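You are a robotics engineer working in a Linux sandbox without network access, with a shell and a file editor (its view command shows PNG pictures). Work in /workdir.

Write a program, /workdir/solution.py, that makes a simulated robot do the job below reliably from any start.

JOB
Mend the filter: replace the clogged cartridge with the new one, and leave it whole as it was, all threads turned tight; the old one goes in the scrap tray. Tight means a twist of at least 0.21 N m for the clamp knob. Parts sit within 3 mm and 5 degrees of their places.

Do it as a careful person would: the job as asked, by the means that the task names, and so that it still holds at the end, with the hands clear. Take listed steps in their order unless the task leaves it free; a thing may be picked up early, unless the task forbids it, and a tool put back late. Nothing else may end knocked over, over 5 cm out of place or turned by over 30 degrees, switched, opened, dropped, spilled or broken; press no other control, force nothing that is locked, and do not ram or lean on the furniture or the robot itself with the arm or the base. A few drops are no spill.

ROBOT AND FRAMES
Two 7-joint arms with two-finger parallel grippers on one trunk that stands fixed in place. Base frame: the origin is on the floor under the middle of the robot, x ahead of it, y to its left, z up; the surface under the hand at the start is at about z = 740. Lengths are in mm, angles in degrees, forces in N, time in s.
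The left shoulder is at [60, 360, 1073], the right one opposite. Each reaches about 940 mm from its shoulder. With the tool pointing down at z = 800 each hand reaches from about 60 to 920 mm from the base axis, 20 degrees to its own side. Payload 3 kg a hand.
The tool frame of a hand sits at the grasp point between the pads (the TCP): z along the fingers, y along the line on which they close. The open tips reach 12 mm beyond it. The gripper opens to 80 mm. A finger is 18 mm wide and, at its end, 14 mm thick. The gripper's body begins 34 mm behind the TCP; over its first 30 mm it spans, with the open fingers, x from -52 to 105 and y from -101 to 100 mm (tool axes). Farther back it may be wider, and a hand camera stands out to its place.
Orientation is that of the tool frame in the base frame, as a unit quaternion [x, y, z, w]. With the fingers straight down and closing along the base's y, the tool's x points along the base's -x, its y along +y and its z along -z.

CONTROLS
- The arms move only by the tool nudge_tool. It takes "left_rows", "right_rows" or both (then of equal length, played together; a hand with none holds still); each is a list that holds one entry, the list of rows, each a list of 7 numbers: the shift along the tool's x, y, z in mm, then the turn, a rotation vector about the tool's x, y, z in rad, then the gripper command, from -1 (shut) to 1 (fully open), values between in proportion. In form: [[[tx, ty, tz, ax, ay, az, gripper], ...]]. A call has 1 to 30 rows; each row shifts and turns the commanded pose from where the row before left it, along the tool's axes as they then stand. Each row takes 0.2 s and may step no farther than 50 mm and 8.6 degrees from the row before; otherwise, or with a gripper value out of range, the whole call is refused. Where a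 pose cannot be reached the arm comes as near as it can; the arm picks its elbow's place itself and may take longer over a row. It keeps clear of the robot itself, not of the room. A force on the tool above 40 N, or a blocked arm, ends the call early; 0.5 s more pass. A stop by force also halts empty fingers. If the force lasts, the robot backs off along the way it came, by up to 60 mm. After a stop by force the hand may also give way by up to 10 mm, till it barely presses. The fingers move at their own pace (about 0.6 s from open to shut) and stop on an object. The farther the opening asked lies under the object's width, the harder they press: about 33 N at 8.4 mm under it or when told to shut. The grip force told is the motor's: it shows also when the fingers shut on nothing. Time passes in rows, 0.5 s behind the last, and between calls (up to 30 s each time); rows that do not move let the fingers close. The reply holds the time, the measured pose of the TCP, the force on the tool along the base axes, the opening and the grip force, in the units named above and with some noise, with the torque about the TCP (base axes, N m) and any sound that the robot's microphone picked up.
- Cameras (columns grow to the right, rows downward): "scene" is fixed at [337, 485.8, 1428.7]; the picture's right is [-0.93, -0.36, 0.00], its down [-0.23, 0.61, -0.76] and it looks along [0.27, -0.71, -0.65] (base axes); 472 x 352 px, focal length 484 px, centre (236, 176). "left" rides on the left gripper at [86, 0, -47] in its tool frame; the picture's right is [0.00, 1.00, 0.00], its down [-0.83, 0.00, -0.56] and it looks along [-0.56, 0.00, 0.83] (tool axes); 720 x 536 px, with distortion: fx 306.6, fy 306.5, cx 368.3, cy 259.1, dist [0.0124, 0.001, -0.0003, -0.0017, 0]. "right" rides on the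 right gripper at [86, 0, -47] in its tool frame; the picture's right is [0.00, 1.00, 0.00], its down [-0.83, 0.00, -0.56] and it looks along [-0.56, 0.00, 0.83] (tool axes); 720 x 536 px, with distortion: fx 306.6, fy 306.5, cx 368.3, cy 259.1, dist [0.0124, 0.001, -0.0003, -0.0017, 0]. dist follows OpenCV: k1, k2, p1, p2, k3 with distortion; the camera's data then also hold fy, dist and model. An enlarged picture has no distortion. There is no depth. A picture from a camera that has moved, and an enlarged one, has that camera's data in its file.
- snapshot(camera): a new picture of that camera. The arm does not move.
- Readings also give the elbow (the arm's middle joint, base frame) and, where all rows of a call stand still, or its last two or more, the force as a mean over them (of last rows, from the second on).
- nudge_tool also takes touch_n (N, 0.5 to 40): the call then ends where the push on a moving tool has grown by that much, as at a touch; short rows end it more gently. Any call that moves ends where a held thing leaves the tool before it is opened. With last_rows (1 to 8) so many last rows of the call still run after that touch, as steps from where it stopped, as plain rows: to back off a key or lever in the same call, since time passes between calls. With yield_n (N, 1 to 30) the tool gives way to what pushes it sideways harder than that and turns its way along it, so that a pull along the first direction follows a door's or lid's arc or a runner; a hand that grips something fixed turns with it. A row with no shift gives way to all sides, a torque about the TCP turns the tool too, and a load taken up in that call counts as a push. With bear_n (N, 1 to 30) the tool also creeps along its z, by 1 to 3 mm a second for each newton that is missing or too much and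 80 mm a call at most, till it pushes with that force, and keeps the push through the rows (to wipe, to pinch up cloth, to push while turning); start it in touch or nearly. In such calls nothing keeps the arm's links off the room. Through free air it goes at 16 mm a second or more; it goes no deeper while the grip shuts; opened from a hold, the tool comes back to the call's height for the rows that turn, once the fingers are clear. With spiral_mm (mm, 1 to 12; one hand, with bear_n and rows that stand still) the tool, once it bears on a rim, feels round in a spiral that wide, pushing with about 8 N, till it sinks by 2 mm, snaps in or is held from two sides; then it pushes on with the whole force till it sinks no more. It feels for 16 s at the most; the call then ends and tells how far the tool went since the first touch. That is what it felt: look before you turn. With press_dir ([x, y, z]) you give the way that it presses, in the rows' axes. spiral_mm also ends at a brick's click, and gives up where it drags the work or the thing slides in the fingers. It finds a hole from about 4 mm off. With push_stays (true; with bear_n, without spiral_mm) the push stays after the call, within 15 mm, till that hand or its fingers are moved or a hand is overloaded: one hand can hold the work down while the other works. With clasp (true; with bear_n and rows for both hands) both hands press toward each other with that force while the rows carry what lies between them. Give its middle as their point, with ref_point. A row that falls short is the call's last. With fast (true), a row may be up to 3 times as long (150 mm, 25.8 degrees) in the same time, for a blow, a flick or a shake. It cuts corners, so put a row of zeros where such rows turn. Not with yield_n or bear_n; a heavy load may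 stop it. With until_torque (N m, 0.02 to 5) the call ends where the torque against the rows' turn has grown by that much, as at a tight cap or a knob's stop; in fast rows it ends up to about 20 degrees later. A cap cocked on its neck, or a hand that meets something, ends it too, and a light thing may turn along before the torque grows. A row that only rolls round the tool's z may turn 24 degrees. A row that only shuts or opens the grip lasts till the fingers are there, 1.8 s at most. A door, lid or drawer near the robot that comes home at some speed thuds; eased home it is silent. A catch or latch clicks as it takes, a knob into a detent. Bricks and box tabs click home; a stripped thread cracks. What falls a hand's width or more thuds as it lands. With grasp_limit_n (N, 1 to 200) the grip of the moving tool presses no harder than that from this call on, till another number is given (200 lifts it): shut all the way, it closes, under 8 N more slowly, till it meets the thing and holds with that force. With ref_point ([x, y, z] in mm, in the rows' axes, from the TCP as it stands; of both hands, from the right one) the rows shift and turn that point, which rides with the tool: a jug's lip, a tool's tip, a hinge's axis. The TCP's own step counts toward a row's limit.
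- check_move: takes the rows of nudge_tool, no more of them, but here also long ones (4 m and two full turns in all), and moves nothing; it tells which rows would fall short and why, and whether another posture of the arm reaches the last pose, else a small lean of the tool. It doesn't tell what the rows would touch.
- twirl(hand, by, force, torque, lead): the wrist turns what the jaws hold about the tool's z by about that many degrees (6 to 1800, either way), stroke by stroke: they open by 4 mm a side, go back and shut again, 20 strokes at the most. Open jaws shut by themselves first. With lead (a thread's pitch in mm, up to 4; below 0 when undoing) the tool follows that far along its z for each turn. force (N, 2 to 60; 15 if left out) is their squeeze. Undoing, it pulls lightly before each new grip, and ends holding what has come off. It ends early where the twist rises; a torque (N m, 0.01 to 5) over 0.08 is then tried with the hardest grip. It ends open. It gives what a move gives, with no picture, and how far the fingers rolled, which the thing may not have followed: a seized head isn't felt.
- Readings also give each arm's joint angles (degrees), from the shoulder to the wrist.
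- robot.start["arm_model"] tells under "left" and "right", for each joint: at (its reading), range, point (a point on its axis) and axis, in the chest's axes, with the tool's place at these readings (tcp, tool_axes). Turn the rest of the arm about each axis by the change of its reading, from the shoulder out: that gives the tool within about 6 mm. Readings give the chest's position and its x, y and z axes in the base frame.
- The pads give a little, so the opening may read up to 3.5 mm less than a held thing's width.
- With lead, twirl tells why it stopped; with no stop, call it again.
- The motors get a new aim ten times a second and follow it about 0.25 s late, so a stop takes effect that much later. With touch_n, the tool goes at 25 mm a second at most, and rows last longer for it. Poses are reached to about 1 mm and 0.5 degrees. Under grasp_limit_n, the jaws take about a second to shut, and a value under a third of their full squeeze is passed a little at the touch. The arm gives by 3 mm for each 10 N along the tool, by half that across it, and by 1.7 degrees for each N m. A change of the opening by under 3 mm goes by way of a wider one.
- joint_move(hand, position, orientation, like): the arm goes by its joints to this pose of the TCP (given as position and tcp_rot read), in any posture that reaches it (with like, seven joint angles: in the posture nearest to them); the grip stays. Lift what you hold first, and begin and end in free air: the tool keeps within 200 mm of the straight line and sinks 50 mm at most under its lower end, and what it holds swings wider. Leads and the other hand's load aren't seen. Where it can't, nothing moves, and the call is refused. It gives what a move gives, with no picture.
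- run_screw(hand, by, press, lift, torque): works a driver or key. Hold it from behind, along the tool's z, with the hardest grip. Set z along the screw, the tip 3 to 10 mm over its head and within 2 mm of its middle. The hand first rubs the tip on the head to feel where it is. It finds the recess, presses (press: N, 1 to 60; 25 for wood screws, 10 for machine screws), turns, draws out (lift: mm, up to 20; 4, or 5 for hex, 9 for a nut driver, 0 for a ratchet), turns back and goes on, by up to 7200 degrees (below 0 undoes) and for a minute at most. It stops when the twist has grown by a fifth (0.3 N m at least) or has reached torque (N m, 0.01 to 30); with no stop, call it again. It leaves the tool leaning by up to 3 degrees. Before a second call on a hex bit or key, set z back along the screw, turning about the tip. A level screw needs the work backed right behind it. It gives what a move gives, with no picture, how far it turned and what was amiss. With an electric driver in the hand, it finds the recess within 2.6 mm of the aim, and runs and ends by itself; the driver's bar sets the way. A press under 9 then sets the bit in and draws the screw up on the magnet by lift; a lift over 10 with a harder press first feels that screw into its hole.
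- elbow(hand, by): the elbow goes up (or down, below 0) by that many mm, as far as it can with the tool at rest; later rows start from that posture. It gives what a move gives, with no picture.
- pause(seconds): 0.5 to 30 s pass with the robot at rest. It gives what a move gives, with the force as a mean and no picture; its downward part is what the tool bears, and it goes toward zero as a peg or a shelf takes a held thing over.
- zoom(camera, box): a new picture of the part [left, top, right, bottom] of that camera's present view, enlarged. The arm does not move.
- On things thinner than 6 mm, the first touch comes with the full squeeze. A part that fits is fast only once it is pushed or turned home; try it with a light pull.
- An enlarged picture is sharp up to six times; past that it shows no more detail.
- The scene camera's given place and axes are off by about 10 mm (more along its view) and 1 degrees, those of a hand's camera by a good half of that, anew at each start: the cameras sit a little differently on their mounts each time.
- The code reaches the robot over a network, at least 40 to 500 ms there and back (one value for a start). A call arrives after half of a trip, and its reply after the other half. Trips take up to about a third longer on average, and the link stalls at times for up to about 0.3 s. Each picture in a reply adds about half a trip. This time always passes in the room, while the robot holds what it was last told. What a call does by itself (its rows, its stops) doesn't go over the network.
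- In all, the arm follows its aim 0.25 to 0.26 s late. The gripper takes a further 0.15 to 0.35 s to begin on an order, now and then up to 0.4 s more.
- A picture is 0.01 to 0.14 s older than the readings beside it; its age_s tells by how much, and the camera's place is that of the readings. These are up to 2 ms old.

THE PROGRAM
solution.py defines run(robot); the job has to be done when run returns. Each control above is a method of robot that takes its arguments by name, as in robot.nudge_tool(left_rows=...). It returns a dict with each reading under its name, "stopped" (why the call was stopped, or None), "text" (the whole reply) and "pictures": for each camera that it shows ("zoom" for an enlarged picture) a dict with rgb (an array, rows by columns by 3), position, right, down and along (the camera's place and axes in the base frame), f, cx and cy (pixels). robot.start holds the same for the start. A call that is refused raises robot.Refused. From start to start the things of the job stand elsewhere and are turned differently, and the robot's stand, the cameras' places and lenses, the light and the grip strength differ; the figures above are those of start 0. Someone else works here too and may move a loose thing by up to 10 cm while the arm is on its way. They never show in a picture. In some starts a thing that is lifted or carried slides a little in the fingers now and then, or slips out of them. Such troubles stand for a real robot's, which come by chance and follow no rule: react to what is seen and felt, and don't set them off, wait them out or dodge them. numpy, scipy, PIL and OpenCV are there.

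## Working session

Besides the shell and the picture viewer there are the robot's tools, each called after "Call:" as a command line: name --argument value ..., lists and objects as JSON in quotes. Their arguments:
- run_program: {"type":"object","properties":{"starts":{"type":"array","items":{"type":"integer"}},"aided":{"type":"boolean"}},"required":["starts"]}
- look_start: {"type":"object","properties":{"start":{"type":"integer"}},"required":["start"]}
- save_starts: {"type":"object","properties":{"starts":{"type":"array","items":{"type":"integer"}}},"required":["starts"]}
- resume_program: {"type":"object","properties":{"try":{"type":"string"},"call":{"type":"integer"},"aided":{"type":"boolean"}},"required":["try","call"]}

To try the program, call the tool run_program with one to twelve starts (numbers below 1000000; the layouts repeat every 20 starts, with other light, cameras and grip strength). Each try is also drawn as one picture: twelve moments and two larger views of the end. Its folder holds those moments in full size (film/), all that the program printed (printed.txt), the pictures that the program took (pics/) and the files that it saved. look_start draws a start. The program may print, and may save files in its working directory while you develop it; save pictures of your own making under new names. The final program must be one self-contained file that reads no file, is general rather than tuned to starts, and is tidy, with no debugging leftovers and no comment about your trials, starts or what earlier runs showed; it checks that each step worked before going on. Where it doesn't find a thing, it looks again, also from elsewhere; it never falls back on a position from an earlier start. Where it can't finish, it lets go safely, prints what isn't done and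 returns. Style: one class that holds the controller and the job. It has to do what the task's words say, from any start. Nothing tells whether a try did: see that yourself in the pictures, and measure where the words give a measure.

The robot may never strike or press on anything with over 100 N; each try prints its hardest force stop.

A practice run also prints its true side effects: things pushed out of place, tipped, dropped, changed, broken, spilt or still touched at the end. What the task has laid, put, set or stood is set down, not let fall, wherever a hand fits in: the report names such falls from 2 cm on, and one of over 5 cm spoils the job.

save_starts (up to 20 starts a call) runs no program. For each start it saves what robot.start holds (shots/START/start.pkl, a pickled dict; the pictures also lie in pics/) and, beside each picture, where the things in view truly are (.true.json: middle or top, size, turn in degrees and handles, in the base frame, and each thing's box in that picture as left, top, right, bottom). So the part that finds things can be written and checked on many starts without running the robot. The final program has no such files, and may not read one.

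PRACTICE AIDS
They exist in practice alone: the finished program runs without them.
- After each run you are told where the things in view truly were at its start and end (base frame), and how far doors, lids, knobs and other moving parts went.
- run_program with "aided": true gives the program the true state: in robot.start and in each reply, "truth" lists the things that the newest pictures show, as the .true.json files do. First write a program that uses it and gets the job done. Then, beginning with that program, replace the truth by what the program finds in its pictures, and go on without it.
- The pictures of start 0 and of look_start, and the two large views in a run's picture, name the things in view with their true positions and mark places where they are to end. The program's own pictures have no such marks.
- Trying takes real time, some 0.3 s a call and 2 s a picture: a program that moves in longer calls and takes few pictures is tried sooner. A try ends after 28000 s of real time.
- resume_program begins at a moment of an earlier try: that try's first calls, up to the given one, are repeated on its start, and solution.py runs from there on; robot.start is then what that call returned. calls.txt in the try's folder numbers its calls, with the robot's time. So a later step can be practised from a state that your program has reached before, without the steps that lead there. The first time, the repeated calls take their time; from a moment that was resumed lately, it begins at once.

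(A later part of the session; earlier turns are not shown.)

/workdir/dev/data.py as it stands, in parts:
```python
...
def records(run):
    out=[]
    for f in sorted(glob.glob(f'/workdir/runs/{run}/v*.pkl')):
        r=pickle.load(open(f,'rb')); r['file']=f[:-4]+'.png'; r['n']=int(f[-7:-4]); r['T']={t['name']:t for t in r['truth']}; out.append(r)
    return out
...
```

```bash
cd /workdir; cat dev/aided.py
```

```text
SURVEY=[(480,170,1120,0,0),(560,60,1070,55,0),(500,130,1090,-5,-25),(560,230,1080,-80,15),(620,120,1060,-140,0)]
PARTS={'knob':dict(seat=143,radius=16.5,height=28,grip=24,width=32,name='clamp knob'),
 'hood':dict(seat=55,radius=29,height=88,grip=73,width=57,name='filter hood'),
 'plate':dict(seat=115,radius=21.5,height=22,grip=20,width=17.3,name='pressure plate'),
 'old':dict(seat=55,radius=21,height=60,grip=67,width=40.5,name='clogged cartridge'),
 'new':dict(seat=55,radius=21,height=60,grip=67,width=40.5,name='new cartridge'),
 'base':dict(name='filter base'),'tray':dict(name='scrap tray'),'leaflet':dict(name='leaflet')}
class Lost(Exception): pass
class Job(Core):
    def call(s,name,**k):
        r=super().call(name,**k)
        for t in r.get('truth',[]):
            if r.get('pictures'): s.T[t['name']]=t
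        return r
    def t(s,n): return s.T[PARTS[n]['name']]
    def look(s,h,tag,zoom=None):
        r=s.call('zoom',camera=h,box=zoom) if zoom else s.call('snapshot',camera=h)
        s.n+=1; s.seen=[t['name'] for t in r['truth']]
        rec=dict(tag=tag,hand=h,pic=list(r['pictures'].values())[0],truth=r['truth'],pos=s.pose(h),width=s.state[h+'_width'],stack=list(s.stack),held=s.held)
        import pickle; p=dict(rec['pic']); cv2.imwrite(f'v{s.n:03d}.png',np.array(p.pop('rgb'))[...,::-1]); rec['pic']=p; pickle.dump(rec,open(f'v{s.n:03d}.pkl','wb'))
        log('  LOOK',s.n,tag,[(t['name'][:9],t.get('centre'),t.get('tilt')) for t in r['truth'] if t['name'] in [q['name'] for q in PARTS.values()][:6]])
    def reach(s,h,p): return np.hypot(p[0]-60,p[1]-SIDE[h]*360)
    def outline(s,width):
        P=[(x,y*(width/2+o),z) for x in(-9,9) for y in(-1,1) for o,z in((14,12),(22,-10),(40,-34))]
        P+=[(x,y,z) for y in np.linspace(-101,101,11) for x,z in((-22,-34),(0,-34),(22,-34),(32,-64),(-32,-64))]
        P+=[(-53,y,z) for y in(-45,-15,15,45) for z in(-51,-89)]
        P+=[(x,y,z) for y in(-14,14) for x,z in((92,-54),(109,-75),(73,-68),(50,-85))]
        P+=[(r*np.cos(a),r*np.sin(a),z) for r,z in((45,-112),(48,-150),(50,-190),(50,-230)) for a in np.arange(8)*np.pi/4]
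        return np.array(P,float)
    def obstacles(s,skip):
        O=[]
        for n in('knob','hood','plate','old','new'):
            if n not in skip and n not in s.stack and n!=s.held: c=s.t(n)['centre']; O.append((c[0],c[1],PARTS[n]['radius'],s.t(n)['foot_top_z'][1]))
        if 'base' not in skip: c=s.t('base')['centre']; O+=[(c[0],c[1],45,750),(c[0],c[1],33,885),(c[0],c[1],17,911)]
        t=s.t('tray')
        for a in np.radians(t['yaw']+45+90*np.arange(4)): O.append((t['centre'][0]+42*np.cos(a),t['centre'][1]+42*np.sin(a),42,768))
        return np.array(O+s.helper)
    def foreign(s,P):
        t=s.t('leaflet'); a=np.radians(t['yaw']); d=P[...,:2]-t['centre'][:2]
        return np.maximum(abs(d@[np.cos(a),np.sin(a)])-210,abs(d@[-np.sin(a),np.cos(a)])-96)
    def clearance(s,P,skip=()):
        O=s.obstacles(skip)
        c=np.maximum(np.linalg.norm(P[...,None,:2]-O[:,:2],axis=-1)-O[:,2],P[...,None,2]-O[:,3]).min(-1)
        return np.minimum(c,s.foreign(P)+(P[...,2]-740)/2.5).min(-1)
    def best_yaw(s,h,p,width,skip):
        az=s.azimuth(h,p); yaws=az-SIDE[h]*np.arange(-90,181,15)
        c=np.array([s.clearance(p+s.outline(width)@s.frame(y).T,skip) for y in yaws])
        k=np.argmax(np.minimum(c,30)-abs(yaws)*0.03)
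        return yaws[k],c[k]
    def spot(s,h,n):
        b=np.array(s.t('base')['centre'][:2]); best=[]
        for x in np.arange(500,780,20.):
            for y in b[1]+np.arange(-240,241,20.):
                if s.reach(h,(x,y))>770 or y>320 or y<-270: continue
                room=s.clearance(np.array([[x,y,740.]]))-PARTS[n]['radius']
                if room>25: best.append((min(room,70)-0.1*np.hypot(x-b[0],y-b[1]),x,y))
        out=[]
        for sc,x,y in sorted(best)[::-1][:40]:
            yaw,c=s.best_yaw(h,np.array([x,y,740+PARTS[n]['grip']]),PARTS[n]['width']+16,())
            out.append((sc+2*min(c,25),x,y,yaw,c))
        log('spot',n,max(out)); return max(out)[1:4]
    def retire(s,h):
        p=s.aim[h][0]
        if np.linalg.norm(p-[420,SIDE[h]*400,1150])<10: return
        if p[2]<1050: s.move(h,[p[0],p[1],1060])
        s.move(h,[420,SIDE[h]*400,1150],0,0)
    def go(s,h,p,yaw=None,tilt=0,top=980,**k):
        q=s.aim[h][0]; z=max(top,p[2])
        if q[2]<z-2: s.check(s.move(h,[q[0],q[1],z]))
        s.check(s.move(h,[p[0],p[1],z],yaw,tilt,**(k if z==p[2] else{})))
        if z>p[2]: s.check(s.move(h,p,**k))
    def check(s,r):
        if r: raise Lost(r)
    def settle(s,h,p,tol=0.35):
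        for i in range(5):
            e=p-s.pose(h)[0]
            if np.linalg.norm(e[:2])<tol: break
            s.check(s.move(h,s.aim[h][0]+e*[0.8,0.8,0.5],rest=2))
    def plan_helper(s):
        c=np.array(s.t('base')['centre'],float); best=[]
        for h in SIDE:
            w='left' if h=='right' else 'right'
            if s.reach(w,c)>770: continue
            for off in np.arange(35,91,5):
                phi=s.azimuth(h,c)-SIDE[h]*off
                d=np.array([np.cos(np.radians(phi)),np.sin(np.radians(phi)),0]); p=np.array([c[0],c[1],795])-8*d
                cl=min(s.clearance(p-b*d+[0,0,b]+s.outline(80)@s.frame(phi+180,-82).T,('base',)) for b in(0,20))
                best.append((min(cl,15)-0.1*abs(off-60),h,w,phi,p,d,cl))
        _,h,w,phi,p,d,cl=max(best,key=lambda b:b[0]); log('helper',h,phi,cl)
        return h,w,phi,p,d
    def hold_base(s):
        h,w,phi,p,d=s.plan_helper(); s.g=h; s.retire(w); s.retire(h)
        s.back=p-50*d+[0,0,70]; s.jaws[h]=1
        s.check(s.move(h,s.back+[0,0,200],phi+180,-82)); s.check(s.move(h,s.back,rest=2)); s.look(h,'helper')
        s.check(s.move(h,p-20*d+[0,0,20],step=15)); s.check(s.move(h,p,step=4,touch_n=4,rest=2)); s.settle(h,p,0.6)
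        s.jaw(h,0); s.helper=[(*(p-k*d+l*np.array([-d[1],d[0],0]))[:2],r,t) for k,l,r,t in((70,-70,50,835),(70,70,50,835),(70,0,40,915),(200,0,75,990))]
        return w
    def free_base(s):
        h=s.g; s.retire('left' if h=='right' else 'right')
        s.jaw(h,80); s.move(h,s.back,step=10); s.move(h,s.back+[0,0,200]); s.retire(h); s.helper=[]
    def rolls(s,deg,dz=0,step=24):
        n=int(np.ceil(abs(deg)/step)); return [np.r_[0,0,dz/n,0,0,np.radians(deg/n)*0.9999]]*n
    def roll(s,h,deg,dz=0,step=24,**k):
        r=s.play(h,s.rolls(deg,dz,step),**k); s.show(h,f'roll{deg}'); return r
    def pull(s,h):
        r=s.move(h,s.aim[h][0]+[0,0,5],step=1,touch_n=3,rest=2); return bool(r)
    def unscrew(s):
        h=s.hold_base()
        c=np.array(s.t('knob')['centre'],float); az=s.azimuth(h,c); y0=az-SIDE[h]*45-120
        s.jaws[h]=0; s.go(h,[c[0],c[1],945],0,top=1000,rest=2); s.look(h,'knob on'); s.move(h,[c[0],c[1],935],y0,rest=2); s.look(h,'knob on')
        z=907.; Z=np.zeros(6)
        s.check(s.move(h,[c[0],c[1],z],step=3,touch_n=3,rest=2)); s.settle(h,np.array([c[0],c[1],z]))
        for i in range(16):
            s.check(s.play(h,([np.r_[Z,40]]+s.rolls(240) if i else [])+[np.r_[Z,0]]+s.rolls(-240,-0.667))); s.show(h,'stroke'); z+=0.667
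            if i>=8:
                if not s.pull(h): break
                s.move(h,[c[0],c[1],z])
        s.strokes=i+1
        s.stack.remove('knob'); s.held='knob'; s.look(h,'knob off')
        s.check(s.move(h,[c[0],c[1],940],step=5,rest=2)); s.look(h,'held')
        s.put(h,'knob',*s.spot(h,'knob')); s.free_base(); return h
    def search(s,h,n):
        q=s.aim[h][0]; s.move(h,[q[0],q[1],1060])
        for X,Y,Z,yaw,tilt in SURVEY[:3]+[(560,-100,1070,-30,0)]:
            s.move(h,[X,SIDE[h]*Y,Z],SIDE[h]*yaw,tilt,rest=3); s.look(h,'search '+n)
            if PARTS[n]['name'] in s.seen: return
        raise SystemExit('gone '+n)
    def job(s,h,n,then):
        for i in range(3):
            try: s.take(h,n); return then()
            except Lost as e:
                print('lost',n,str(e)[:90]); s.call('pause',seconds=2); s.held=None; s.look(h,'lost'); s.search(h,n)
                print('  now',s.t(n))
                if s.t(n)['tilt']>10: raise
    def take(s,h,n):
        P=PARTS[n]; on=n in s.stack
        for i in range(3):
            t=s.t('base' if on else n); c=np.array(t['centre'],float); z=740+(P['seat'] if on else 0); p=np.array([c[0],c[1],z+P['grip']])
            yaw=s.best_yaw(h,p,P['width']+16,('base',) if on else (n,))[0]; log('yaw',yaw)
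            s.jaw(h,min(80,P['width']+18)); s.go(h,p+[0,0,70],yaw,top=940,rest=2); s.look(h,'find '+n)
            if PARTS[n]['name'] not in s.seen: s.search(h,n); continue
            if s.t(n)['tilt']>10: raise Lost('tipped '+n)
            if np.hypot(*(np.array(s.t('base' if on else n)['centre'])-c)[:2])<2: break
        s.check(s.move(h,p+[0,0,25],step=15,rest=1)); s.look(h,'near '+n)
        s.check(s.move(h,p,step=3,touch_n=3,rest=2)); s.settle(h,p,0.6)
        s.jaw(h,0); s.held=n
        if on: s.stack.remove(n)
        s.show(h,'gripped')
        if abs(s.state[h+'_width']-P['width'])>3: raise Lost('width')
        s.check(s.move(h,p+[0,0,20],step=4)); s.check(s.move(h,[p[0],p[1],912+P['grip']],step=12 if on else 30,rest=2)); s.look(h,'held '+n)
    def put(s,h,n,x,y,yaw,floor=740):
        P=PARTS[n]; s.go(h,[x,y,floor+P['grip']+30],yaw,top=912+P['grip'],rest=1); s.look(h,'over '+n)
        r=s.move(h,[x,y,floor+P['grip']-8],step=2,touch_n=3)
        s.jaw(h,min(80,P['width']+16)); s.held=None; s.move(h,[x,y,floor+P['grip']+70],step=12,rest=1); s.look(h,'left '+n)
    def mount(s,h,n):
        P=PARTS[n]; c=np.array(s.t('base')['centre'],float); p=np.array([c[0],c[1],903+P['grip']])
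        yaw=s.azimuth(h,c)-SIDE[h]*45+120 if n=='knob' else 0
        s.go(h,p+[0,0,9],yaw,top=912+P['grip'],rest=2); s.look(h,'aim '+n); s.look(h,'aim '+n,[248,170,488,440])
        c=np.array(s.t('base')['centre'],float); c[:2]+=s.pose(h)[0][:2]*0
        z=740+P['seat']+P['grip']+(6.7 if n=='knob' else 0)
        for off in [(0,0),(1,0),(-1,0),(0,1),(0,-1),(1.5,1.5),(-1.5,1.5),(-1.5,-1.5),(1.5,-1.5)]:
            p[:2]=c[:2]+off; s.check(s.move(h,p,step=4,rest=2)); s.settle(h,p)
            r=s.move(h,[*s.aim[h][0][:2],z-4],step=2,touch_n=2.5); s.look(h,'down '+n) if off==(0,0) else 0
            log('MOUNT',n,off,s.pose(h)[0]-[c[0],c[1],z])
            if s.pose(h)[0][2]<z+2: break
            p[2]=s.pose(h)[0][2]+5; s.move(h,[*s.aim[h][0][:2],p[2]],step=2)
        else: raise Lost('no fit '+n)
        s.stack.append(n); s.held=None
        if n!='knob': s.jaw(h,P['width']+16); s.move(h,[p[0],p[1],945],step=8,rest=2); s.look(h,'mounted '+n)
    def screw(s,h):
        c=s.aim[h][0].copy(); Z=np.zeros(6); z=s.pose(h)[0][2]
        for i in range(16):
            if i<2:
                r=s.roll(h,240,bear_n=5,until_torque=0.12); s.look(h,'start'); log('pull',s.pull(h)); z-=0.667; s.move(h,[c[0],c[1],z])
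            else: r=s.roll(h,240,0.667,step=24 if i<s.strokes-2 else 10,until_torque=0.12)
            if r: break
            s.check(s.play(h,[np.r_[Z,40]]+s.rolls(-240)+[np.r_[Z,0]]))
        s.look(h,'seated')
        for i in range(12):
            s.roll(h,6,step=3); s.call('pause',seconds=0.5); s.show(h,'p'); s.show(s.g,'g')
            if s.state[h+'_torque'][2]>0.42: break
        s.jaw(h,42); s.move(h,[c[0],c[1],950],step=8,rest=2); s.look(h,'done')
    def mend(s):
        s.T={t['name']:t for t in s.state['truth']}; s.n=0; s.stack=['old','plate','hood','knob']; s.held=None; s.helper=[]
        for h in SIDE: s.retire(h)
        for h,sg in SIDE.items():
            for X,Y,Z,yaw,tilt in SURVEY:
                s.move(h,[X,sg*Y,Z],sg*yaw,tilt,rest=3); s.look(h,'survey')
            s.retire(h)
        h=s.unscrew()
        s.T.setdefault('pressure plate',dict(tilt=0))
        def hand(h,*ns):
            if max(s.reach(h,s.t(n)['centre']) for n in ns)<780: return h
            s.retire(h); return 'left' if h=='right' else 'right'
        for n in('hood','plate'): s.job(h,n,lambda:s.put(h,n,*s.spot(h,n)))
        h=hand(h,'base','tray'); c=s.t('tray')['centre']; p=np.array([c[0],c[1],811.]); s.job(h,'old',lambda:s.put(h,'old',c[0],c[1],s.best_yaw(h,p,56,())[0],744))
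        for n in('new','plate','hood'): h=hand(h,'base',n); s.job(h,n,lambda:s.mount(h,n))
        h=s.hold_base(); s.job(h,'knob',lambda:s.mount(h,'knob')); s.screw(h)
        s.free_base()
def run(robot):
    j=Job(robot)
    try: j.mend()
    except Lost as e:
        print('LOST',str(e)[:200]); j.call('pause',seconds=2)
        for h in SIDE: j.look(h,'lost')
```

```bash
cd /workdir; cat dev/data.py dev/cal.py dev/hm.py dev/kin.py dev/mont.py dev/short.sh
```

```text
import json,glob,os,numpy as np
from PIL import Image
def load(f):
    d=json.load(open(f[:-4]+'.json')); d['rgb']=np.array(Image.open(f).convert('RGB')); d['file']=f
    return d
def truth(s):
    T={}
    for c in ('scene','left','right'):
        for t in json.load(open(f'/workdir/shots/{s%20}/pics/000_{c}.true.json'))['things']: T[t['name']]=t
    return T
def survey(run):
    fs=sorted(glob.glob(f'/workdir/runs/{run}/pics/*.png'))
    out=[]
    for h in ('left','right'):
        out+=[(h,load(f)) for f in fs if f.endswith(h+'.png') and '/000_' not in f][:5]
    return out
import pickle
NAMES={'knob':'clamp knob','hood':'filter hood','plate':'pressure plate','old':'clogged cartridge','new':'new cartridge','base':'filter base','tray':'scrap tray'}
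def records(run):
    out=[]
    for f in sorted(glob.glob(f'/workdir/runs/{run}/v*.pkl')):
        r=pickle.load(open(f,'rb')); r['file']=f[:-4]+'.png'; r['n']=int(f[-7:-4]); r['T']={t['name']:t for t in r['truth']}; out.append(r)
    return out
def pic(r):
    p=dict(r['pic']); p['rgb']=np.array(Image.open(r['file']).convert('RGB')); return p
import sys,time,itertools,cv2,numpy as np
from scipy.optimize import least_squares
from scipy.spatial.transform import Rotation
from data import *
np.set_printoptions(precision=2,suppress=True,linewidth=160)
def prep(h,p):
    R=np.c_[p['right'],p['down'],p['along']]; R=Rotation.from_matrix(R).as_matrix()
    K=np.array([[p['f'],0,p['cx']],[0,p.get('fy',p['f']),p['cy']],[0,0,1]])
    return dict(hand=h,R=R,c=np.array(p['position']),K=K,dist=np.array(p.get('dist',[0]*5),float),rgb=p['rgb'])
def calibrate(views,shift=0.0,extra=False,up=1):
    sift=cv2.SIFT_create(2500,contrastThreshold=0.015,enable_precise_upscale=True)
    F=[]
    for v in views:
        g=cv2.cvtColor(v['rgb'],cv2.COLOR_RGB2GRAY)
        k,d=sift.detectAndCompute(g,None)
        pts=np.array([q.pt for q in k])+shift
        n=cv2.undistortPoints(pts[:,None],v['K'],v['dist'])[:,0]
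        d=np.sqrt(d/d.sum(1,keepdims=True))
        F.append((np.c_[n,np.ones(len(n))],d))
    I,J,A,B=[],[],[],[]
    for i,j in itertools.combinations(range(len(views)),2):
        s=F[i][1]@F[j][1].T
        b=s.argmax(1); top=np.partition(s,-2,axis=1)[:,-2:]
        ok=(s.argmax(0)[b]==np.arange(len(b)))&(1-top[:,1]<0.7*(1-top[:,0]))
        I+=[i]*ok.sum();J+=[j]*ok.sum();A.append(F[i][0][ok]);B.append(F[j][0][b[ok]])
    I,J,A,B=np.array(I),np.array(J),np.vstack(A),np.vstack(B)
    hs=np.array([v['hand']=='right' for v in views],int)
    R0=np.array([v['R'] for v in views]);c0=np.array([v['c'] for v in views])
    def geom(x):
        x=x.reshape(2,-1)[hs]
        R=R0@Rotation.from_rotvec(x[:,3:6],degrees=True).as_matrix(); c=c0+np.einsum('nij,nj->ni',R0,x[:,:3])
        a_,b_=A,B
        if extra:
            a_=A.copy();b_=B.copy()
            a_[:,:2]=A[:,:2]*(1+x[I,6:7]/100)+x[I,7:9]/300; b_[:,:2]=B[:,:2]*(1+x[J,6:7]/100)+x[J,7:9]/300
        a=np.einsum('nij,nj->ni',R[I],a_);b=np.einsum('nij,nj->ni',R[J],b_);t=c[J]-c[I]
        a/=np.linalg.norm(a,axis=1)[:,None];b/=np.linalg.norm(b,axis=1)[:,None]
        n=np.cross(a,b);nn=(n*n).sum(1)
        la=(np.cross(t,b)*n).sum(1)/nn;lb=(np.cross(t,a)*n).sum(1)/nn
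        e=(t*n).sum(1)/np.sqrt((np.cross(t,a)**2).sum(1)+(np.cross(t,b)**2).sum(1))*306
        return e,la,lb,c[I]+a*la[:,None]
    x=np.zeros(18 if extra else 12)
    for gate in (12,4,1.5,1.0):
        e,la,lb,P=geom(x); ok=(abs(e)<gate)&(la>120)&(lb>120)&(la<1200)&(lb<1200)
        r=least_squares(lambda x:geom(x)[0][ok],x,loss='cauchy',f_scale=gate/4);x=r.x
    e,la,lb,P=geom(x)
    sd=np.sqrt(np.diag(np.linalg.inv(r.jac.T@r.jac)))*0.3
    z=P[ok&(abs(P[:,2]-740)<3)&(P[:,0]>450),2]
    return x.reshape(2,-1),sd.reshape(2,-1),ok.sum(),np.median(abs(e[ok])),np.median(z),len(z),P[ok]
if __name__=='__main__':
  for s in range(int(sys.argv[1])):
    V=[prep(*a) for a in survey(f'013_start{s}')]
    t=time.time(); x,sd,n,e,z,nz,P=calibrate(V,0.5); print(s,x[0],x[1],n,round(e,3),round(z,2),nz,round(time.time()-t,1))
    if s<3:
        print('   sd',sd[0]); x,sd,n,e,z,nz,P=calibrate(V,0.5,True); print('   ',x[0],x[1],n,round(e,3),round(z,2),sd[0,6:])
from cal import *
import pickle
from scipy import ndimage
CAL=pickle.load(open('cal13.pkl','rb'))
def views(s):
    V=[prep(*a) for a in survey(f'013_start{s}')]
    for v in V:
        x=CAL[s][int(v['hand']=='right')]
        v['c']=v['c']+v['R']@x[:3]; v['R']=v['R']@Rotation.from_rotvec(x[3:],degrees=True).as_matrix()
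        v['K'][:2,2]-=0.25
        v['rgb']=cv2.undistort(v['rgb'],v['K'],v['dist'])
    return V
def project(v,P):
    q=(P-v['c'])@v['R']; z=np.maximum(q[...,2:],1e-3)
    return q[...,:2]/z*v['K'].diagonal()[:2]+v['K'][:2,2]
def sample(img,uv,fill=0):
    m=uv.reshape(-1,2).astype(np.float32); n=len(m); pad=-n%1000
    m=np.r_[m,np.zeros((pad,2),np.float32)].reshape(-1,1000,2)
    o=cv2.remap(img,m,None,cv2.INTER_LINEAR,borderValue=(fill,)*4)
    return o.reshape(-1,*img.shape[2:])[:n].reshape(*uv.shape[:-1],*img.shape[2:])
def colours(rgb):
    l=np.log(rgb.astype(np.float32)+8)
    return np.dstack([l.mean(2),l[...,2]-l[...,0],l[...,1]-(l[...,0]+l[...,2])/2])
X,Y=np.meshgrid(np.arange(250,1000,5.),np.arange(-550,600,5.),indexing='ij')
if __name__=='__main__':
  tiles=[]
  for s in range(12):
    V=views(s); Z=np.arange(740,1060,10.)
    cnt=np.zeros((len(Z),)+X.shape); seen=cnt.copy()
    zone=(X>480)&(X<660)&(abs(Y)<300); G=np.dstack([X,Y,X*0+740])
    for h in('left','right'):
        W=[v for v in V if v['hand']==h]
        for v in W: v['col']=colours(cv2.medianBlur(v['rgb'],7))
        c=np.vstack([sample(v['col'],project(v,G[zone]),np.nan) for v in W]); c=c[np.isfinite(c[:,0])]
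        b=np.median(c,0)
        for k in range(5): b=c[(np.linalg.norm((c-b)*[0.2,1,1],axis=1)<0.12)].mean(0)
        print(s,h,b,end=' ')
        for v in W:
            d=v['col']-b
            m=(abs(d[...,1])<0.16)&(abs(d[...,2])<0.06)&(d[...,0]>-0.8)&(d[...,0]<0.45)
            m=cv2.morphologyEx(m.astype(np.uint8),cv2.MORPH_OPEN,np.ones((5,5)))
            v['m']=m
            for i,z in enumerate(Z): cnt[i]+=sample(m.astype(np.float32),project(v,np.dstack([X,Y,X*0+z])))>0.5
    print()
    free=cnt>=2
    H=np.where(free.any(0),Z[free.argmax(0)],1060)
    im=cv2.applyColorMap(np.clip((H-740)*1.2,0,255).astype(np.uint8),cv2.COLORMAP_JET)
    tiles.append(cv2.resize(im[::-1,::-1],None,fx=2,fy=2,interpolation=cv2.INTER_NEAREST))
    if s in(0,5,7,9):
        v=V[4]; o=v['rgb'][...,::-1].copy(); o[v['m']>0,1]=255; tiles.append(cv2.resize(o,tiles[0].shape[1::-1]))
  cv2.imwrite('m.png',np.vstack([np.hstack(tiles[i:i+4]) for i in range(0,16,4)]))
import pickle,numpy as np,json
from scipy.spatial.transform import Rotation as Rot
np.set_printoptions(precision=0,suppress=True,linewidth=170)
class Arm:
    def __init__(s,m,chest):
        s.at=np.array(m['at']); s.lim=np.array(m['range']); s.pt=np.array(m['point'])+chest; s.ax=np.array(m['axis']); s.ax/=np.linalg.norm(s.ax,axis=1)[:,None]
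        s.p=np.array(m['tcp'])+chest; s.R=Rot.from_matrix(np.array(m['tool_axes']).T).as_matrix()
    def fk(s,q):
        R=np.eye(3);t=np.zeros(3);P=[];A=[]
        for i in range(7):
            P.append(R@s.pt[i]+t);A.append(R@s.ax[i])
            Q=Rot.from_rotvec(s.ax[i]*np.radians(q[i]-s.at[i])).as_matrix()
            t=t+R@(s.pt[i]-Q@s.pt[i]);R=R@Q
        return R@s.p+t,R@s.R,np.array(P),np.array(A)
    def ik(s,p,R,q,n=60,null=0.0):
        q=np.array(q,float); mid=s.lim.mean(1); half=(s.lim[:,1]-s.lim[:,0])/2
        for k in range(n):
            p0,R0,P,A=s.fk(q)
            e=np.r_[(p-p0)/300,Rot.from_matrix(R@R0.T).as_rotvec()]
            J=np.r_[np.cross(A,p0-P).T/300,A.T]
            Ji=J.T@np.linalg.inv(J@J.T+1e-3*np.eye(6))
            d=Ji@e
            if null and k<n-10: d+=(np.eye(7)-Ji@J)@(-null*((q-mid)/half)**3)
            d*=min(1,0.3/max(1e-9,np.abs(d).max()))
            q=np.clip(q+np.degrees(d),s.lim[:,0],s.lim[:,1])
        return q,np.linalg.norm(e)*300
def side(phi,th):
    z=np.array([np.cos(np.radians(phi))*np.cos(np.radians(th)),np.sin(np.radians(phi))*np.cos(np.radians(th)),-np.sin(np.radians(th))])
    y=np.cross(z,[0,0,1]); y/=np.linalg.norm(y); return np.c_[np.cross(y,z),y,z]
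if __name__=='__main__':
    st=pickle.load(open('shots/0/start.pkl','rb'))
    a=Arm(st['arm_model']['left'],np.array(st['chest position']))
    rng=np.random.default_rng(0)
    for c in [(636,-99),(484,-108),(556,2),(642,130),(544,151),(612,286),(484,108)]:
        for phi in (-120,-90,-70,-50,-30,-10,10):
            R=side(phi,12); p=np.array([*c,792.]); best=[]
            for k in range(8):
                q,e=a.ik(p,R,np.clip(a.at+rng.normal(0,1,7)*[30,20,40,20,90,30,90],a.lim[:,0],a.lim[:,1]),60,0.3)
                if e<1: best.append((np.minimum(q-a.lim[:,0],a.lim[:,1]-q).min(),k,q))
            if best:
                m,_,q=max(best); P=a.fk(q)[2]; print(c,phi,int(m),q,'elbow',P[3],'wrist',P[4])
            else: print(c,phi,'none')
import sys
from PIL import Image, ImageDraw
def mont(files,out,cols=2,w=720,rot=()):
    ims=[Image.open(f).convert('RGB') for f in files]
    h=int(w*536/720)
    rows=(len(ims)+cols-1)//cols
    W=Image.new('RGB',(w*cols,h*rows))
    for i,(im,f) in enumerate(zip(ims,files)):
        s=min(w/im.width,h/im.height)
        im=im.resize((int(im.width*s),int(im.height*s)),Image.LANCZOS)
        if rot: im=im.rotate(180)
        ImageDraw.Draw(im).text((4,4),'/'.join(f.split('/')[-3:]),fill=(255,255,0))
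        W.paste(im,(w*(i%cols),h*(i//cols)))
    W.save(out)
if __name__=='__main__':
    a=sys.argv
    mont(a[4:],a[1],abs(int(a[2])),int(a[3]),int(a[2])<0)
sed -E "s/np.float64//g; s/\('(filter ba|scrap)[^)]*\), //g; s/\.0\b//g; s/ T \[[^]]*\]//; s/  +/ /g; s/the force on the tool changed by as much as was asked.*/TOUCH/" | cut -c1-${1:-250}
```

```bash
cd /workdir; python3 - <<'E'
import sys; sys.path.insert(0,'dev')
from data import *
for r in records('016_start18'): print(r['n'],r['tag'],r['hand'][0],np.round(r['pos'][0]),r['width'],r['stack'],r['held'])
print(json.dumps(records('016_start18')[3]['truth'],indent=0)[:3000].replace('\n',' '))
E
python3 dev/mont.py dev/m.png 3 520 runs/016_start18/v00[1-9].png
```

```text
1 survey l [ 480.  170. 1120.] 80.2 ['old', 'plate', 'hood', 'knob'] None
2 survey l [ 559.   60. 1069.] 80.2 ['old', 'plate', 'hood', 'knob'] None
3 survey l [ 500.  130. 1090.] 80.2 ['old', 'plate', 'hood', 'knob'] None
4 survey l [ 559.  230. 1080.] 80.2 ['old', 'plate', 'hood', 'knob'] None
5 survey l [ 620.  121. 1060.] 80.2 ['old', 'plate', 'hood', 'knob'] None
6 survey r [ 481. -171. 1120.] 79.9 ['old', 'plate', 'hood', 'knob'] None
7 survey r [ 559.  -60. 1070.] 79.9 ['old', 'plate', 'hood', 'knob'] None
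8 survey r [ 499. -131. 1091.] 79.9 ['old', 'plate', 'hood', 'knob'] None
9 survey r [ 560. -230. 1080.] 79.9 ['old', 'plate', 'hood', 'knob'] None
10 survey r [ 619. -120. 1061.] 79.9 ['old', 'plate', 'hood', 'knob'] None
11 helper l [624. -36. 865.] 80.2 ['old', 'plate', 'hood', 'knob'] None
12 knob on r [616. -93. 944.] 40.0 ['old', 'plate', 'hood', 'knob'] None
13 knob on r [616. -93. 934.] 40.0 ['old', 'plate', 'hood', 'knob'] None
14 knob off r [616. -93. 919.] 32.0 ['old', 'plate', 'hood'] knob
15 held r [615. -94. 941.] 32.0 ['old', 'plate', 'hood'] knob
16 over knob r [ 499. -153.  794.] 32.0 ['old', 'plate', 'hood'] knob
17 left knob r [ 499. -154.  834.] 47.7 ['old', 'plate', 'hood'] None
18 find hood r [616. -94. 938.] 74.9 ['old', 'plate', 'hood'] None
19 near hood r [616. -94. 893.] 74.9 ['old', 'plate', 'hood'] None
20 held hood r [615. -95. 985.] 57.2 ['old', 'plate'] hood
21 over hood r [580.  46. 844.] 57.2 ['old', 'plate'] hood
22 left hood r [580.  46. 883.] 73.2 ['old', 'plate'] None
23 find plate r [616. -94. 945.] 35.4 ['old', 'plate'] None
24 near plate r [615. -94. 900.] 35.4 ['old', 'plate'] None
25 held plate r [614. -94. 931.] 17.5 ['old'] plate
26 lost r [502. -36. 931.] 0.0 ['old'] None
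27 search plate r [ 480. -168. 1121.] 0.0 ['old'] None
28 find plate r [521. -32. 829.] 34.8 ['old'] None
29 near plate r [522. -33. 784.] 34.8 ['old'] None
30 held plate r [522. -33. 931.] 17.3 ['old'] plate
31 over plate r [500. -34. 789.] 17.0 ['old'] plate
32 left plate r [500. -34. 830.] 33.1 ['old'] None
33 find old r [614. -94. 932.] 58.1 ['old'] None
34 near old r [614. -94. 888.] 58.1 ['old'] None
35 held old r [614. -95. 979.] 40.4 [] old
36 over old r [ 515. -306.  841.] 40.4 [] old
37 left old r [ 515. -305.  881.] 56.3 [] None
38 find new l [713.  66. 874.] 58.0 [] None
39 near new l [713.  67. 830.] 58.0 [] None
40 held new l [715.  66. 978.] 40.1 [] new
41 aim new l [615. -94. 977.] 40.1 [] new
42 aim new l [615. -94. 977.] 40.1 [] new
43 down new l [615. -94. 861.] 40.1 [] new
44 mounted new l [614. -93. 945.] 55.9 ['new'] None
45 find plate l [498. -33. 830.] 34.9 ['new'] None
46 near plate l [496. -34. 784.] 34.9 ['new'] None
47 held plate l [498. -34. 932.] 17.8 ['new'] plate
48 aim plate l [615. -93. 932.] 17.8 ['new'] plate
49 aim plate l [615. -93. 932.] 17.8 ['new'] plate
50 down plate l [616. -93. 875.] 17.8 ['new'] plate
51 mounted plate l [614. -93. 945.] 33.3 ['new', 'plate'] None
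52 find hood l [582.  46. 884.] 74.7 ['new', 'plate'] None
53 near hood l [580.  47. 838.] 74.7 ['new', 'plate'] None
54 held hood l [582.  47. 985.] 56.8 ['new', 'plate'] hood
55 aim hood l [614. -93. 984.] 56.8 ['new', 'plate'] hood
56 aim hood l [614. -93. 984.] 56.8 ['new', 'plate'] hood
57 down hood l [ 621. -109.  978.] 56.8 ['new', 'plate'] hood
58 lost l [ 623. -109.  984.] 56.8 ['new', 'plate'] None
59 search hood l [ 478.  168. 1121.] 56.8 ['new', 'plate'] None
60 find hood l [476. 166. 884.] 74.5 ['new', 'plate'] None
61 near hood l [476. 166. 840.] 74.5 ['new', 'plate'] None
62 held hood l [476. 167. 985.] 57.4 ['new', 'plate'] hood
63 aim hood l [614. -91. 984.] 57.4 ['new', 'plate'] hood
64 aim hood l [614. -91. 984.] 57.4 ['new', 'plate'] hood
65 down hood l [614. -91. 868.] 57.4 ['new', 'plate'] hood
66 mounted hood l [614. -92. 945.] 72.4 ['new', 'plate', 'hood'] None
67 helper l [624. -34. 864.] 79.7 ['new', 'plate', 'hood'] None
68 find knob r [ 500. -155.  833.] 50.2 ['new', 'plate', 'hood'] None
69 near knob r [ 501. -155.  789.] 50.2 ['new', 'plate', 'hood'] None
70 held knob r [ 500. -154.  936.] 32.0 ['new', 'plate', 'hood'] knob
71 aim knob r [615. -94. 936.] 32.0 ['new', 'plate', 'hood'] knob
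72 aim knob r [615. -94. 936.] 32.0 ['new', 'plate', 'hood'] knob
73 down knob r [614. -92. 912.] 32.0 ['new', 'plate', 'hood'] knob
74 start r [615. -93. 912.] 32.0 ['new', 'plate', 'hood', 'knob'] None
75 start r [615. -92. 912.] 31.6 ['new', 'plate', 'hood', 'knob'] None
76 seated r [614. -92. 906.] 31.8 ['new', 'plate', 'hood', 'knob'] None
77 done r [614. -93. 950.] 41.9 ['new', 'plate', 'hood', 'knob'] None
[ { "name": "filter base", "centre": [ 616.0, -93.0, 817.0 ], "size": [ 90.0, 90.0, 155.0 ], "yaw": -12.0, "tilt": 0, "foot_top_z": [ 740.0, 895.0 ] }, { "name": "new cartridge", "centre": [ 714.0, 67.0, 770.0 ], "size": [ 42.0, 42.0, 60.0 ], "yaw": 157.0, "tilt": 0, "foot_top_z": [ 740.0, 800.0 ] }, { "name": "filter hood", "centre": [ 616.0, -93.0, 839.0 ], "size": [ 58.0, 58.0, 88.0 ], "yaw": -12.0, "tilt": 0, "foot_top_z": [ 795.0, 883.0 ] }, { "name": "clamp knob", "centre": [ 616.0, -93.0, 897.0 ], "size": [ 33.0, 33.0, 28.0 ], "yaw": -12.0, "tilt": 0, "foot_top_z": [ 883.0, 911.0 ] }, { "name": "scrap", "top": [ 515.0, -305.0, 744.0 ], "size": [ 114.0, 114.0 ], "yaw": -90.0 }, { "name": "dropping funnel", "centre": [ 502.0, -550.0, 846.0 ], "size": [ 32.0, 39.0, 181.0 ], "yaw": -90.0, "tilt": 0, "foot_top_z": [ 756.0, 937.0 ] }, { "name": "yellow thermometer", "centre": [ 580.0, -550.0, 861.0 ], "size": [ 14.0, 12.0, 210.0 ], "yaw": -90.0, "tilt": 0, "foot_top_z": [ 756.0, 966.0 ] }, { "name": "bulb condenser", "centre": [ 666.0, -550.0, 850.0 ], "size": [ 34.0, 55.0, 189.0 ], "yaw": -90.0, "tilt": 0, "foot_top_z": [ 756.0, 945.0 ] }, { "name": "scrap tray", "centre": [ 515.0, -305.0, 754.0 ], "size": [ 120.0, 120.0, 28.0 ], "yaw": -90.0, "tilt": 0, "foot_top_z": [ 740.0, 768.0 ] } ]
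```

View /workdir/dev/m.png

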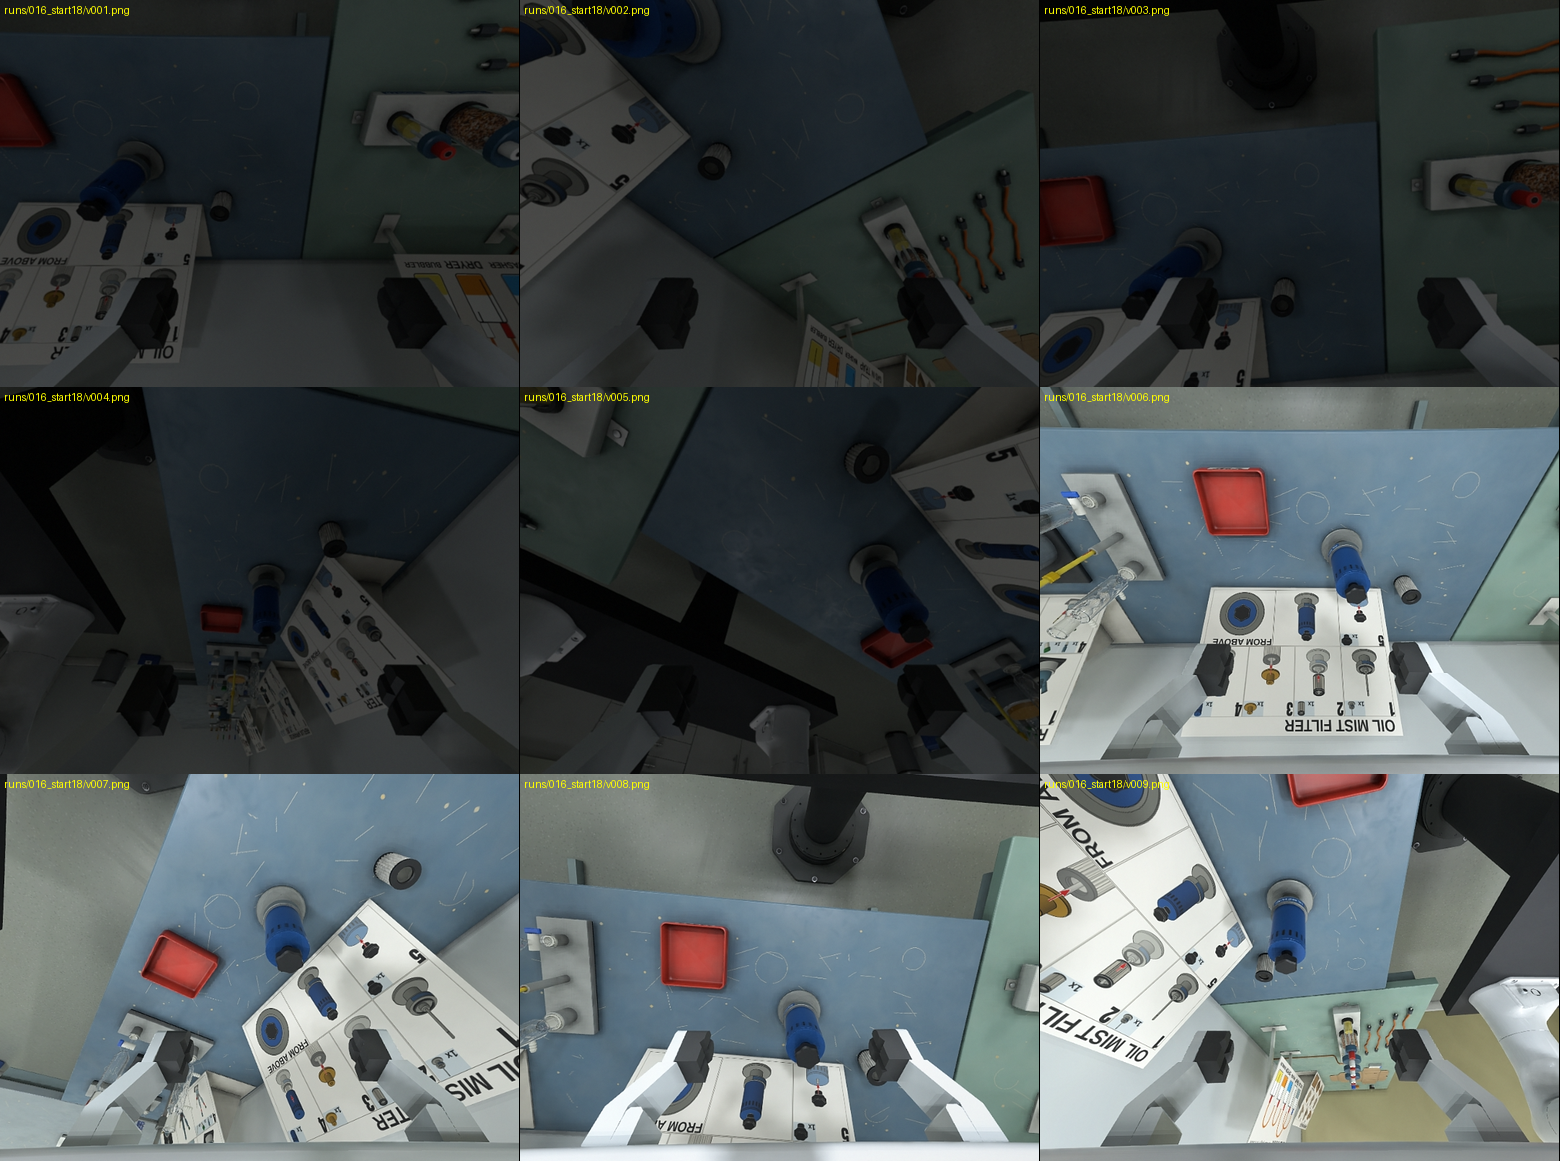

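```bash
cd /workdir; R=runs/016_start18; python3 dev/mont.py dev/m.png 4 480 $R/v0{11,12,15,17,18,19,20,22,23,24,25,28,29,33,34,35}.png;  python3 dev/mont.py dev/m2.png 4 480 $R/v0{37,38,39,40,41,44,45,48,51,52,55,66,68,69,71,73}.png
```

```text
(no output)
```

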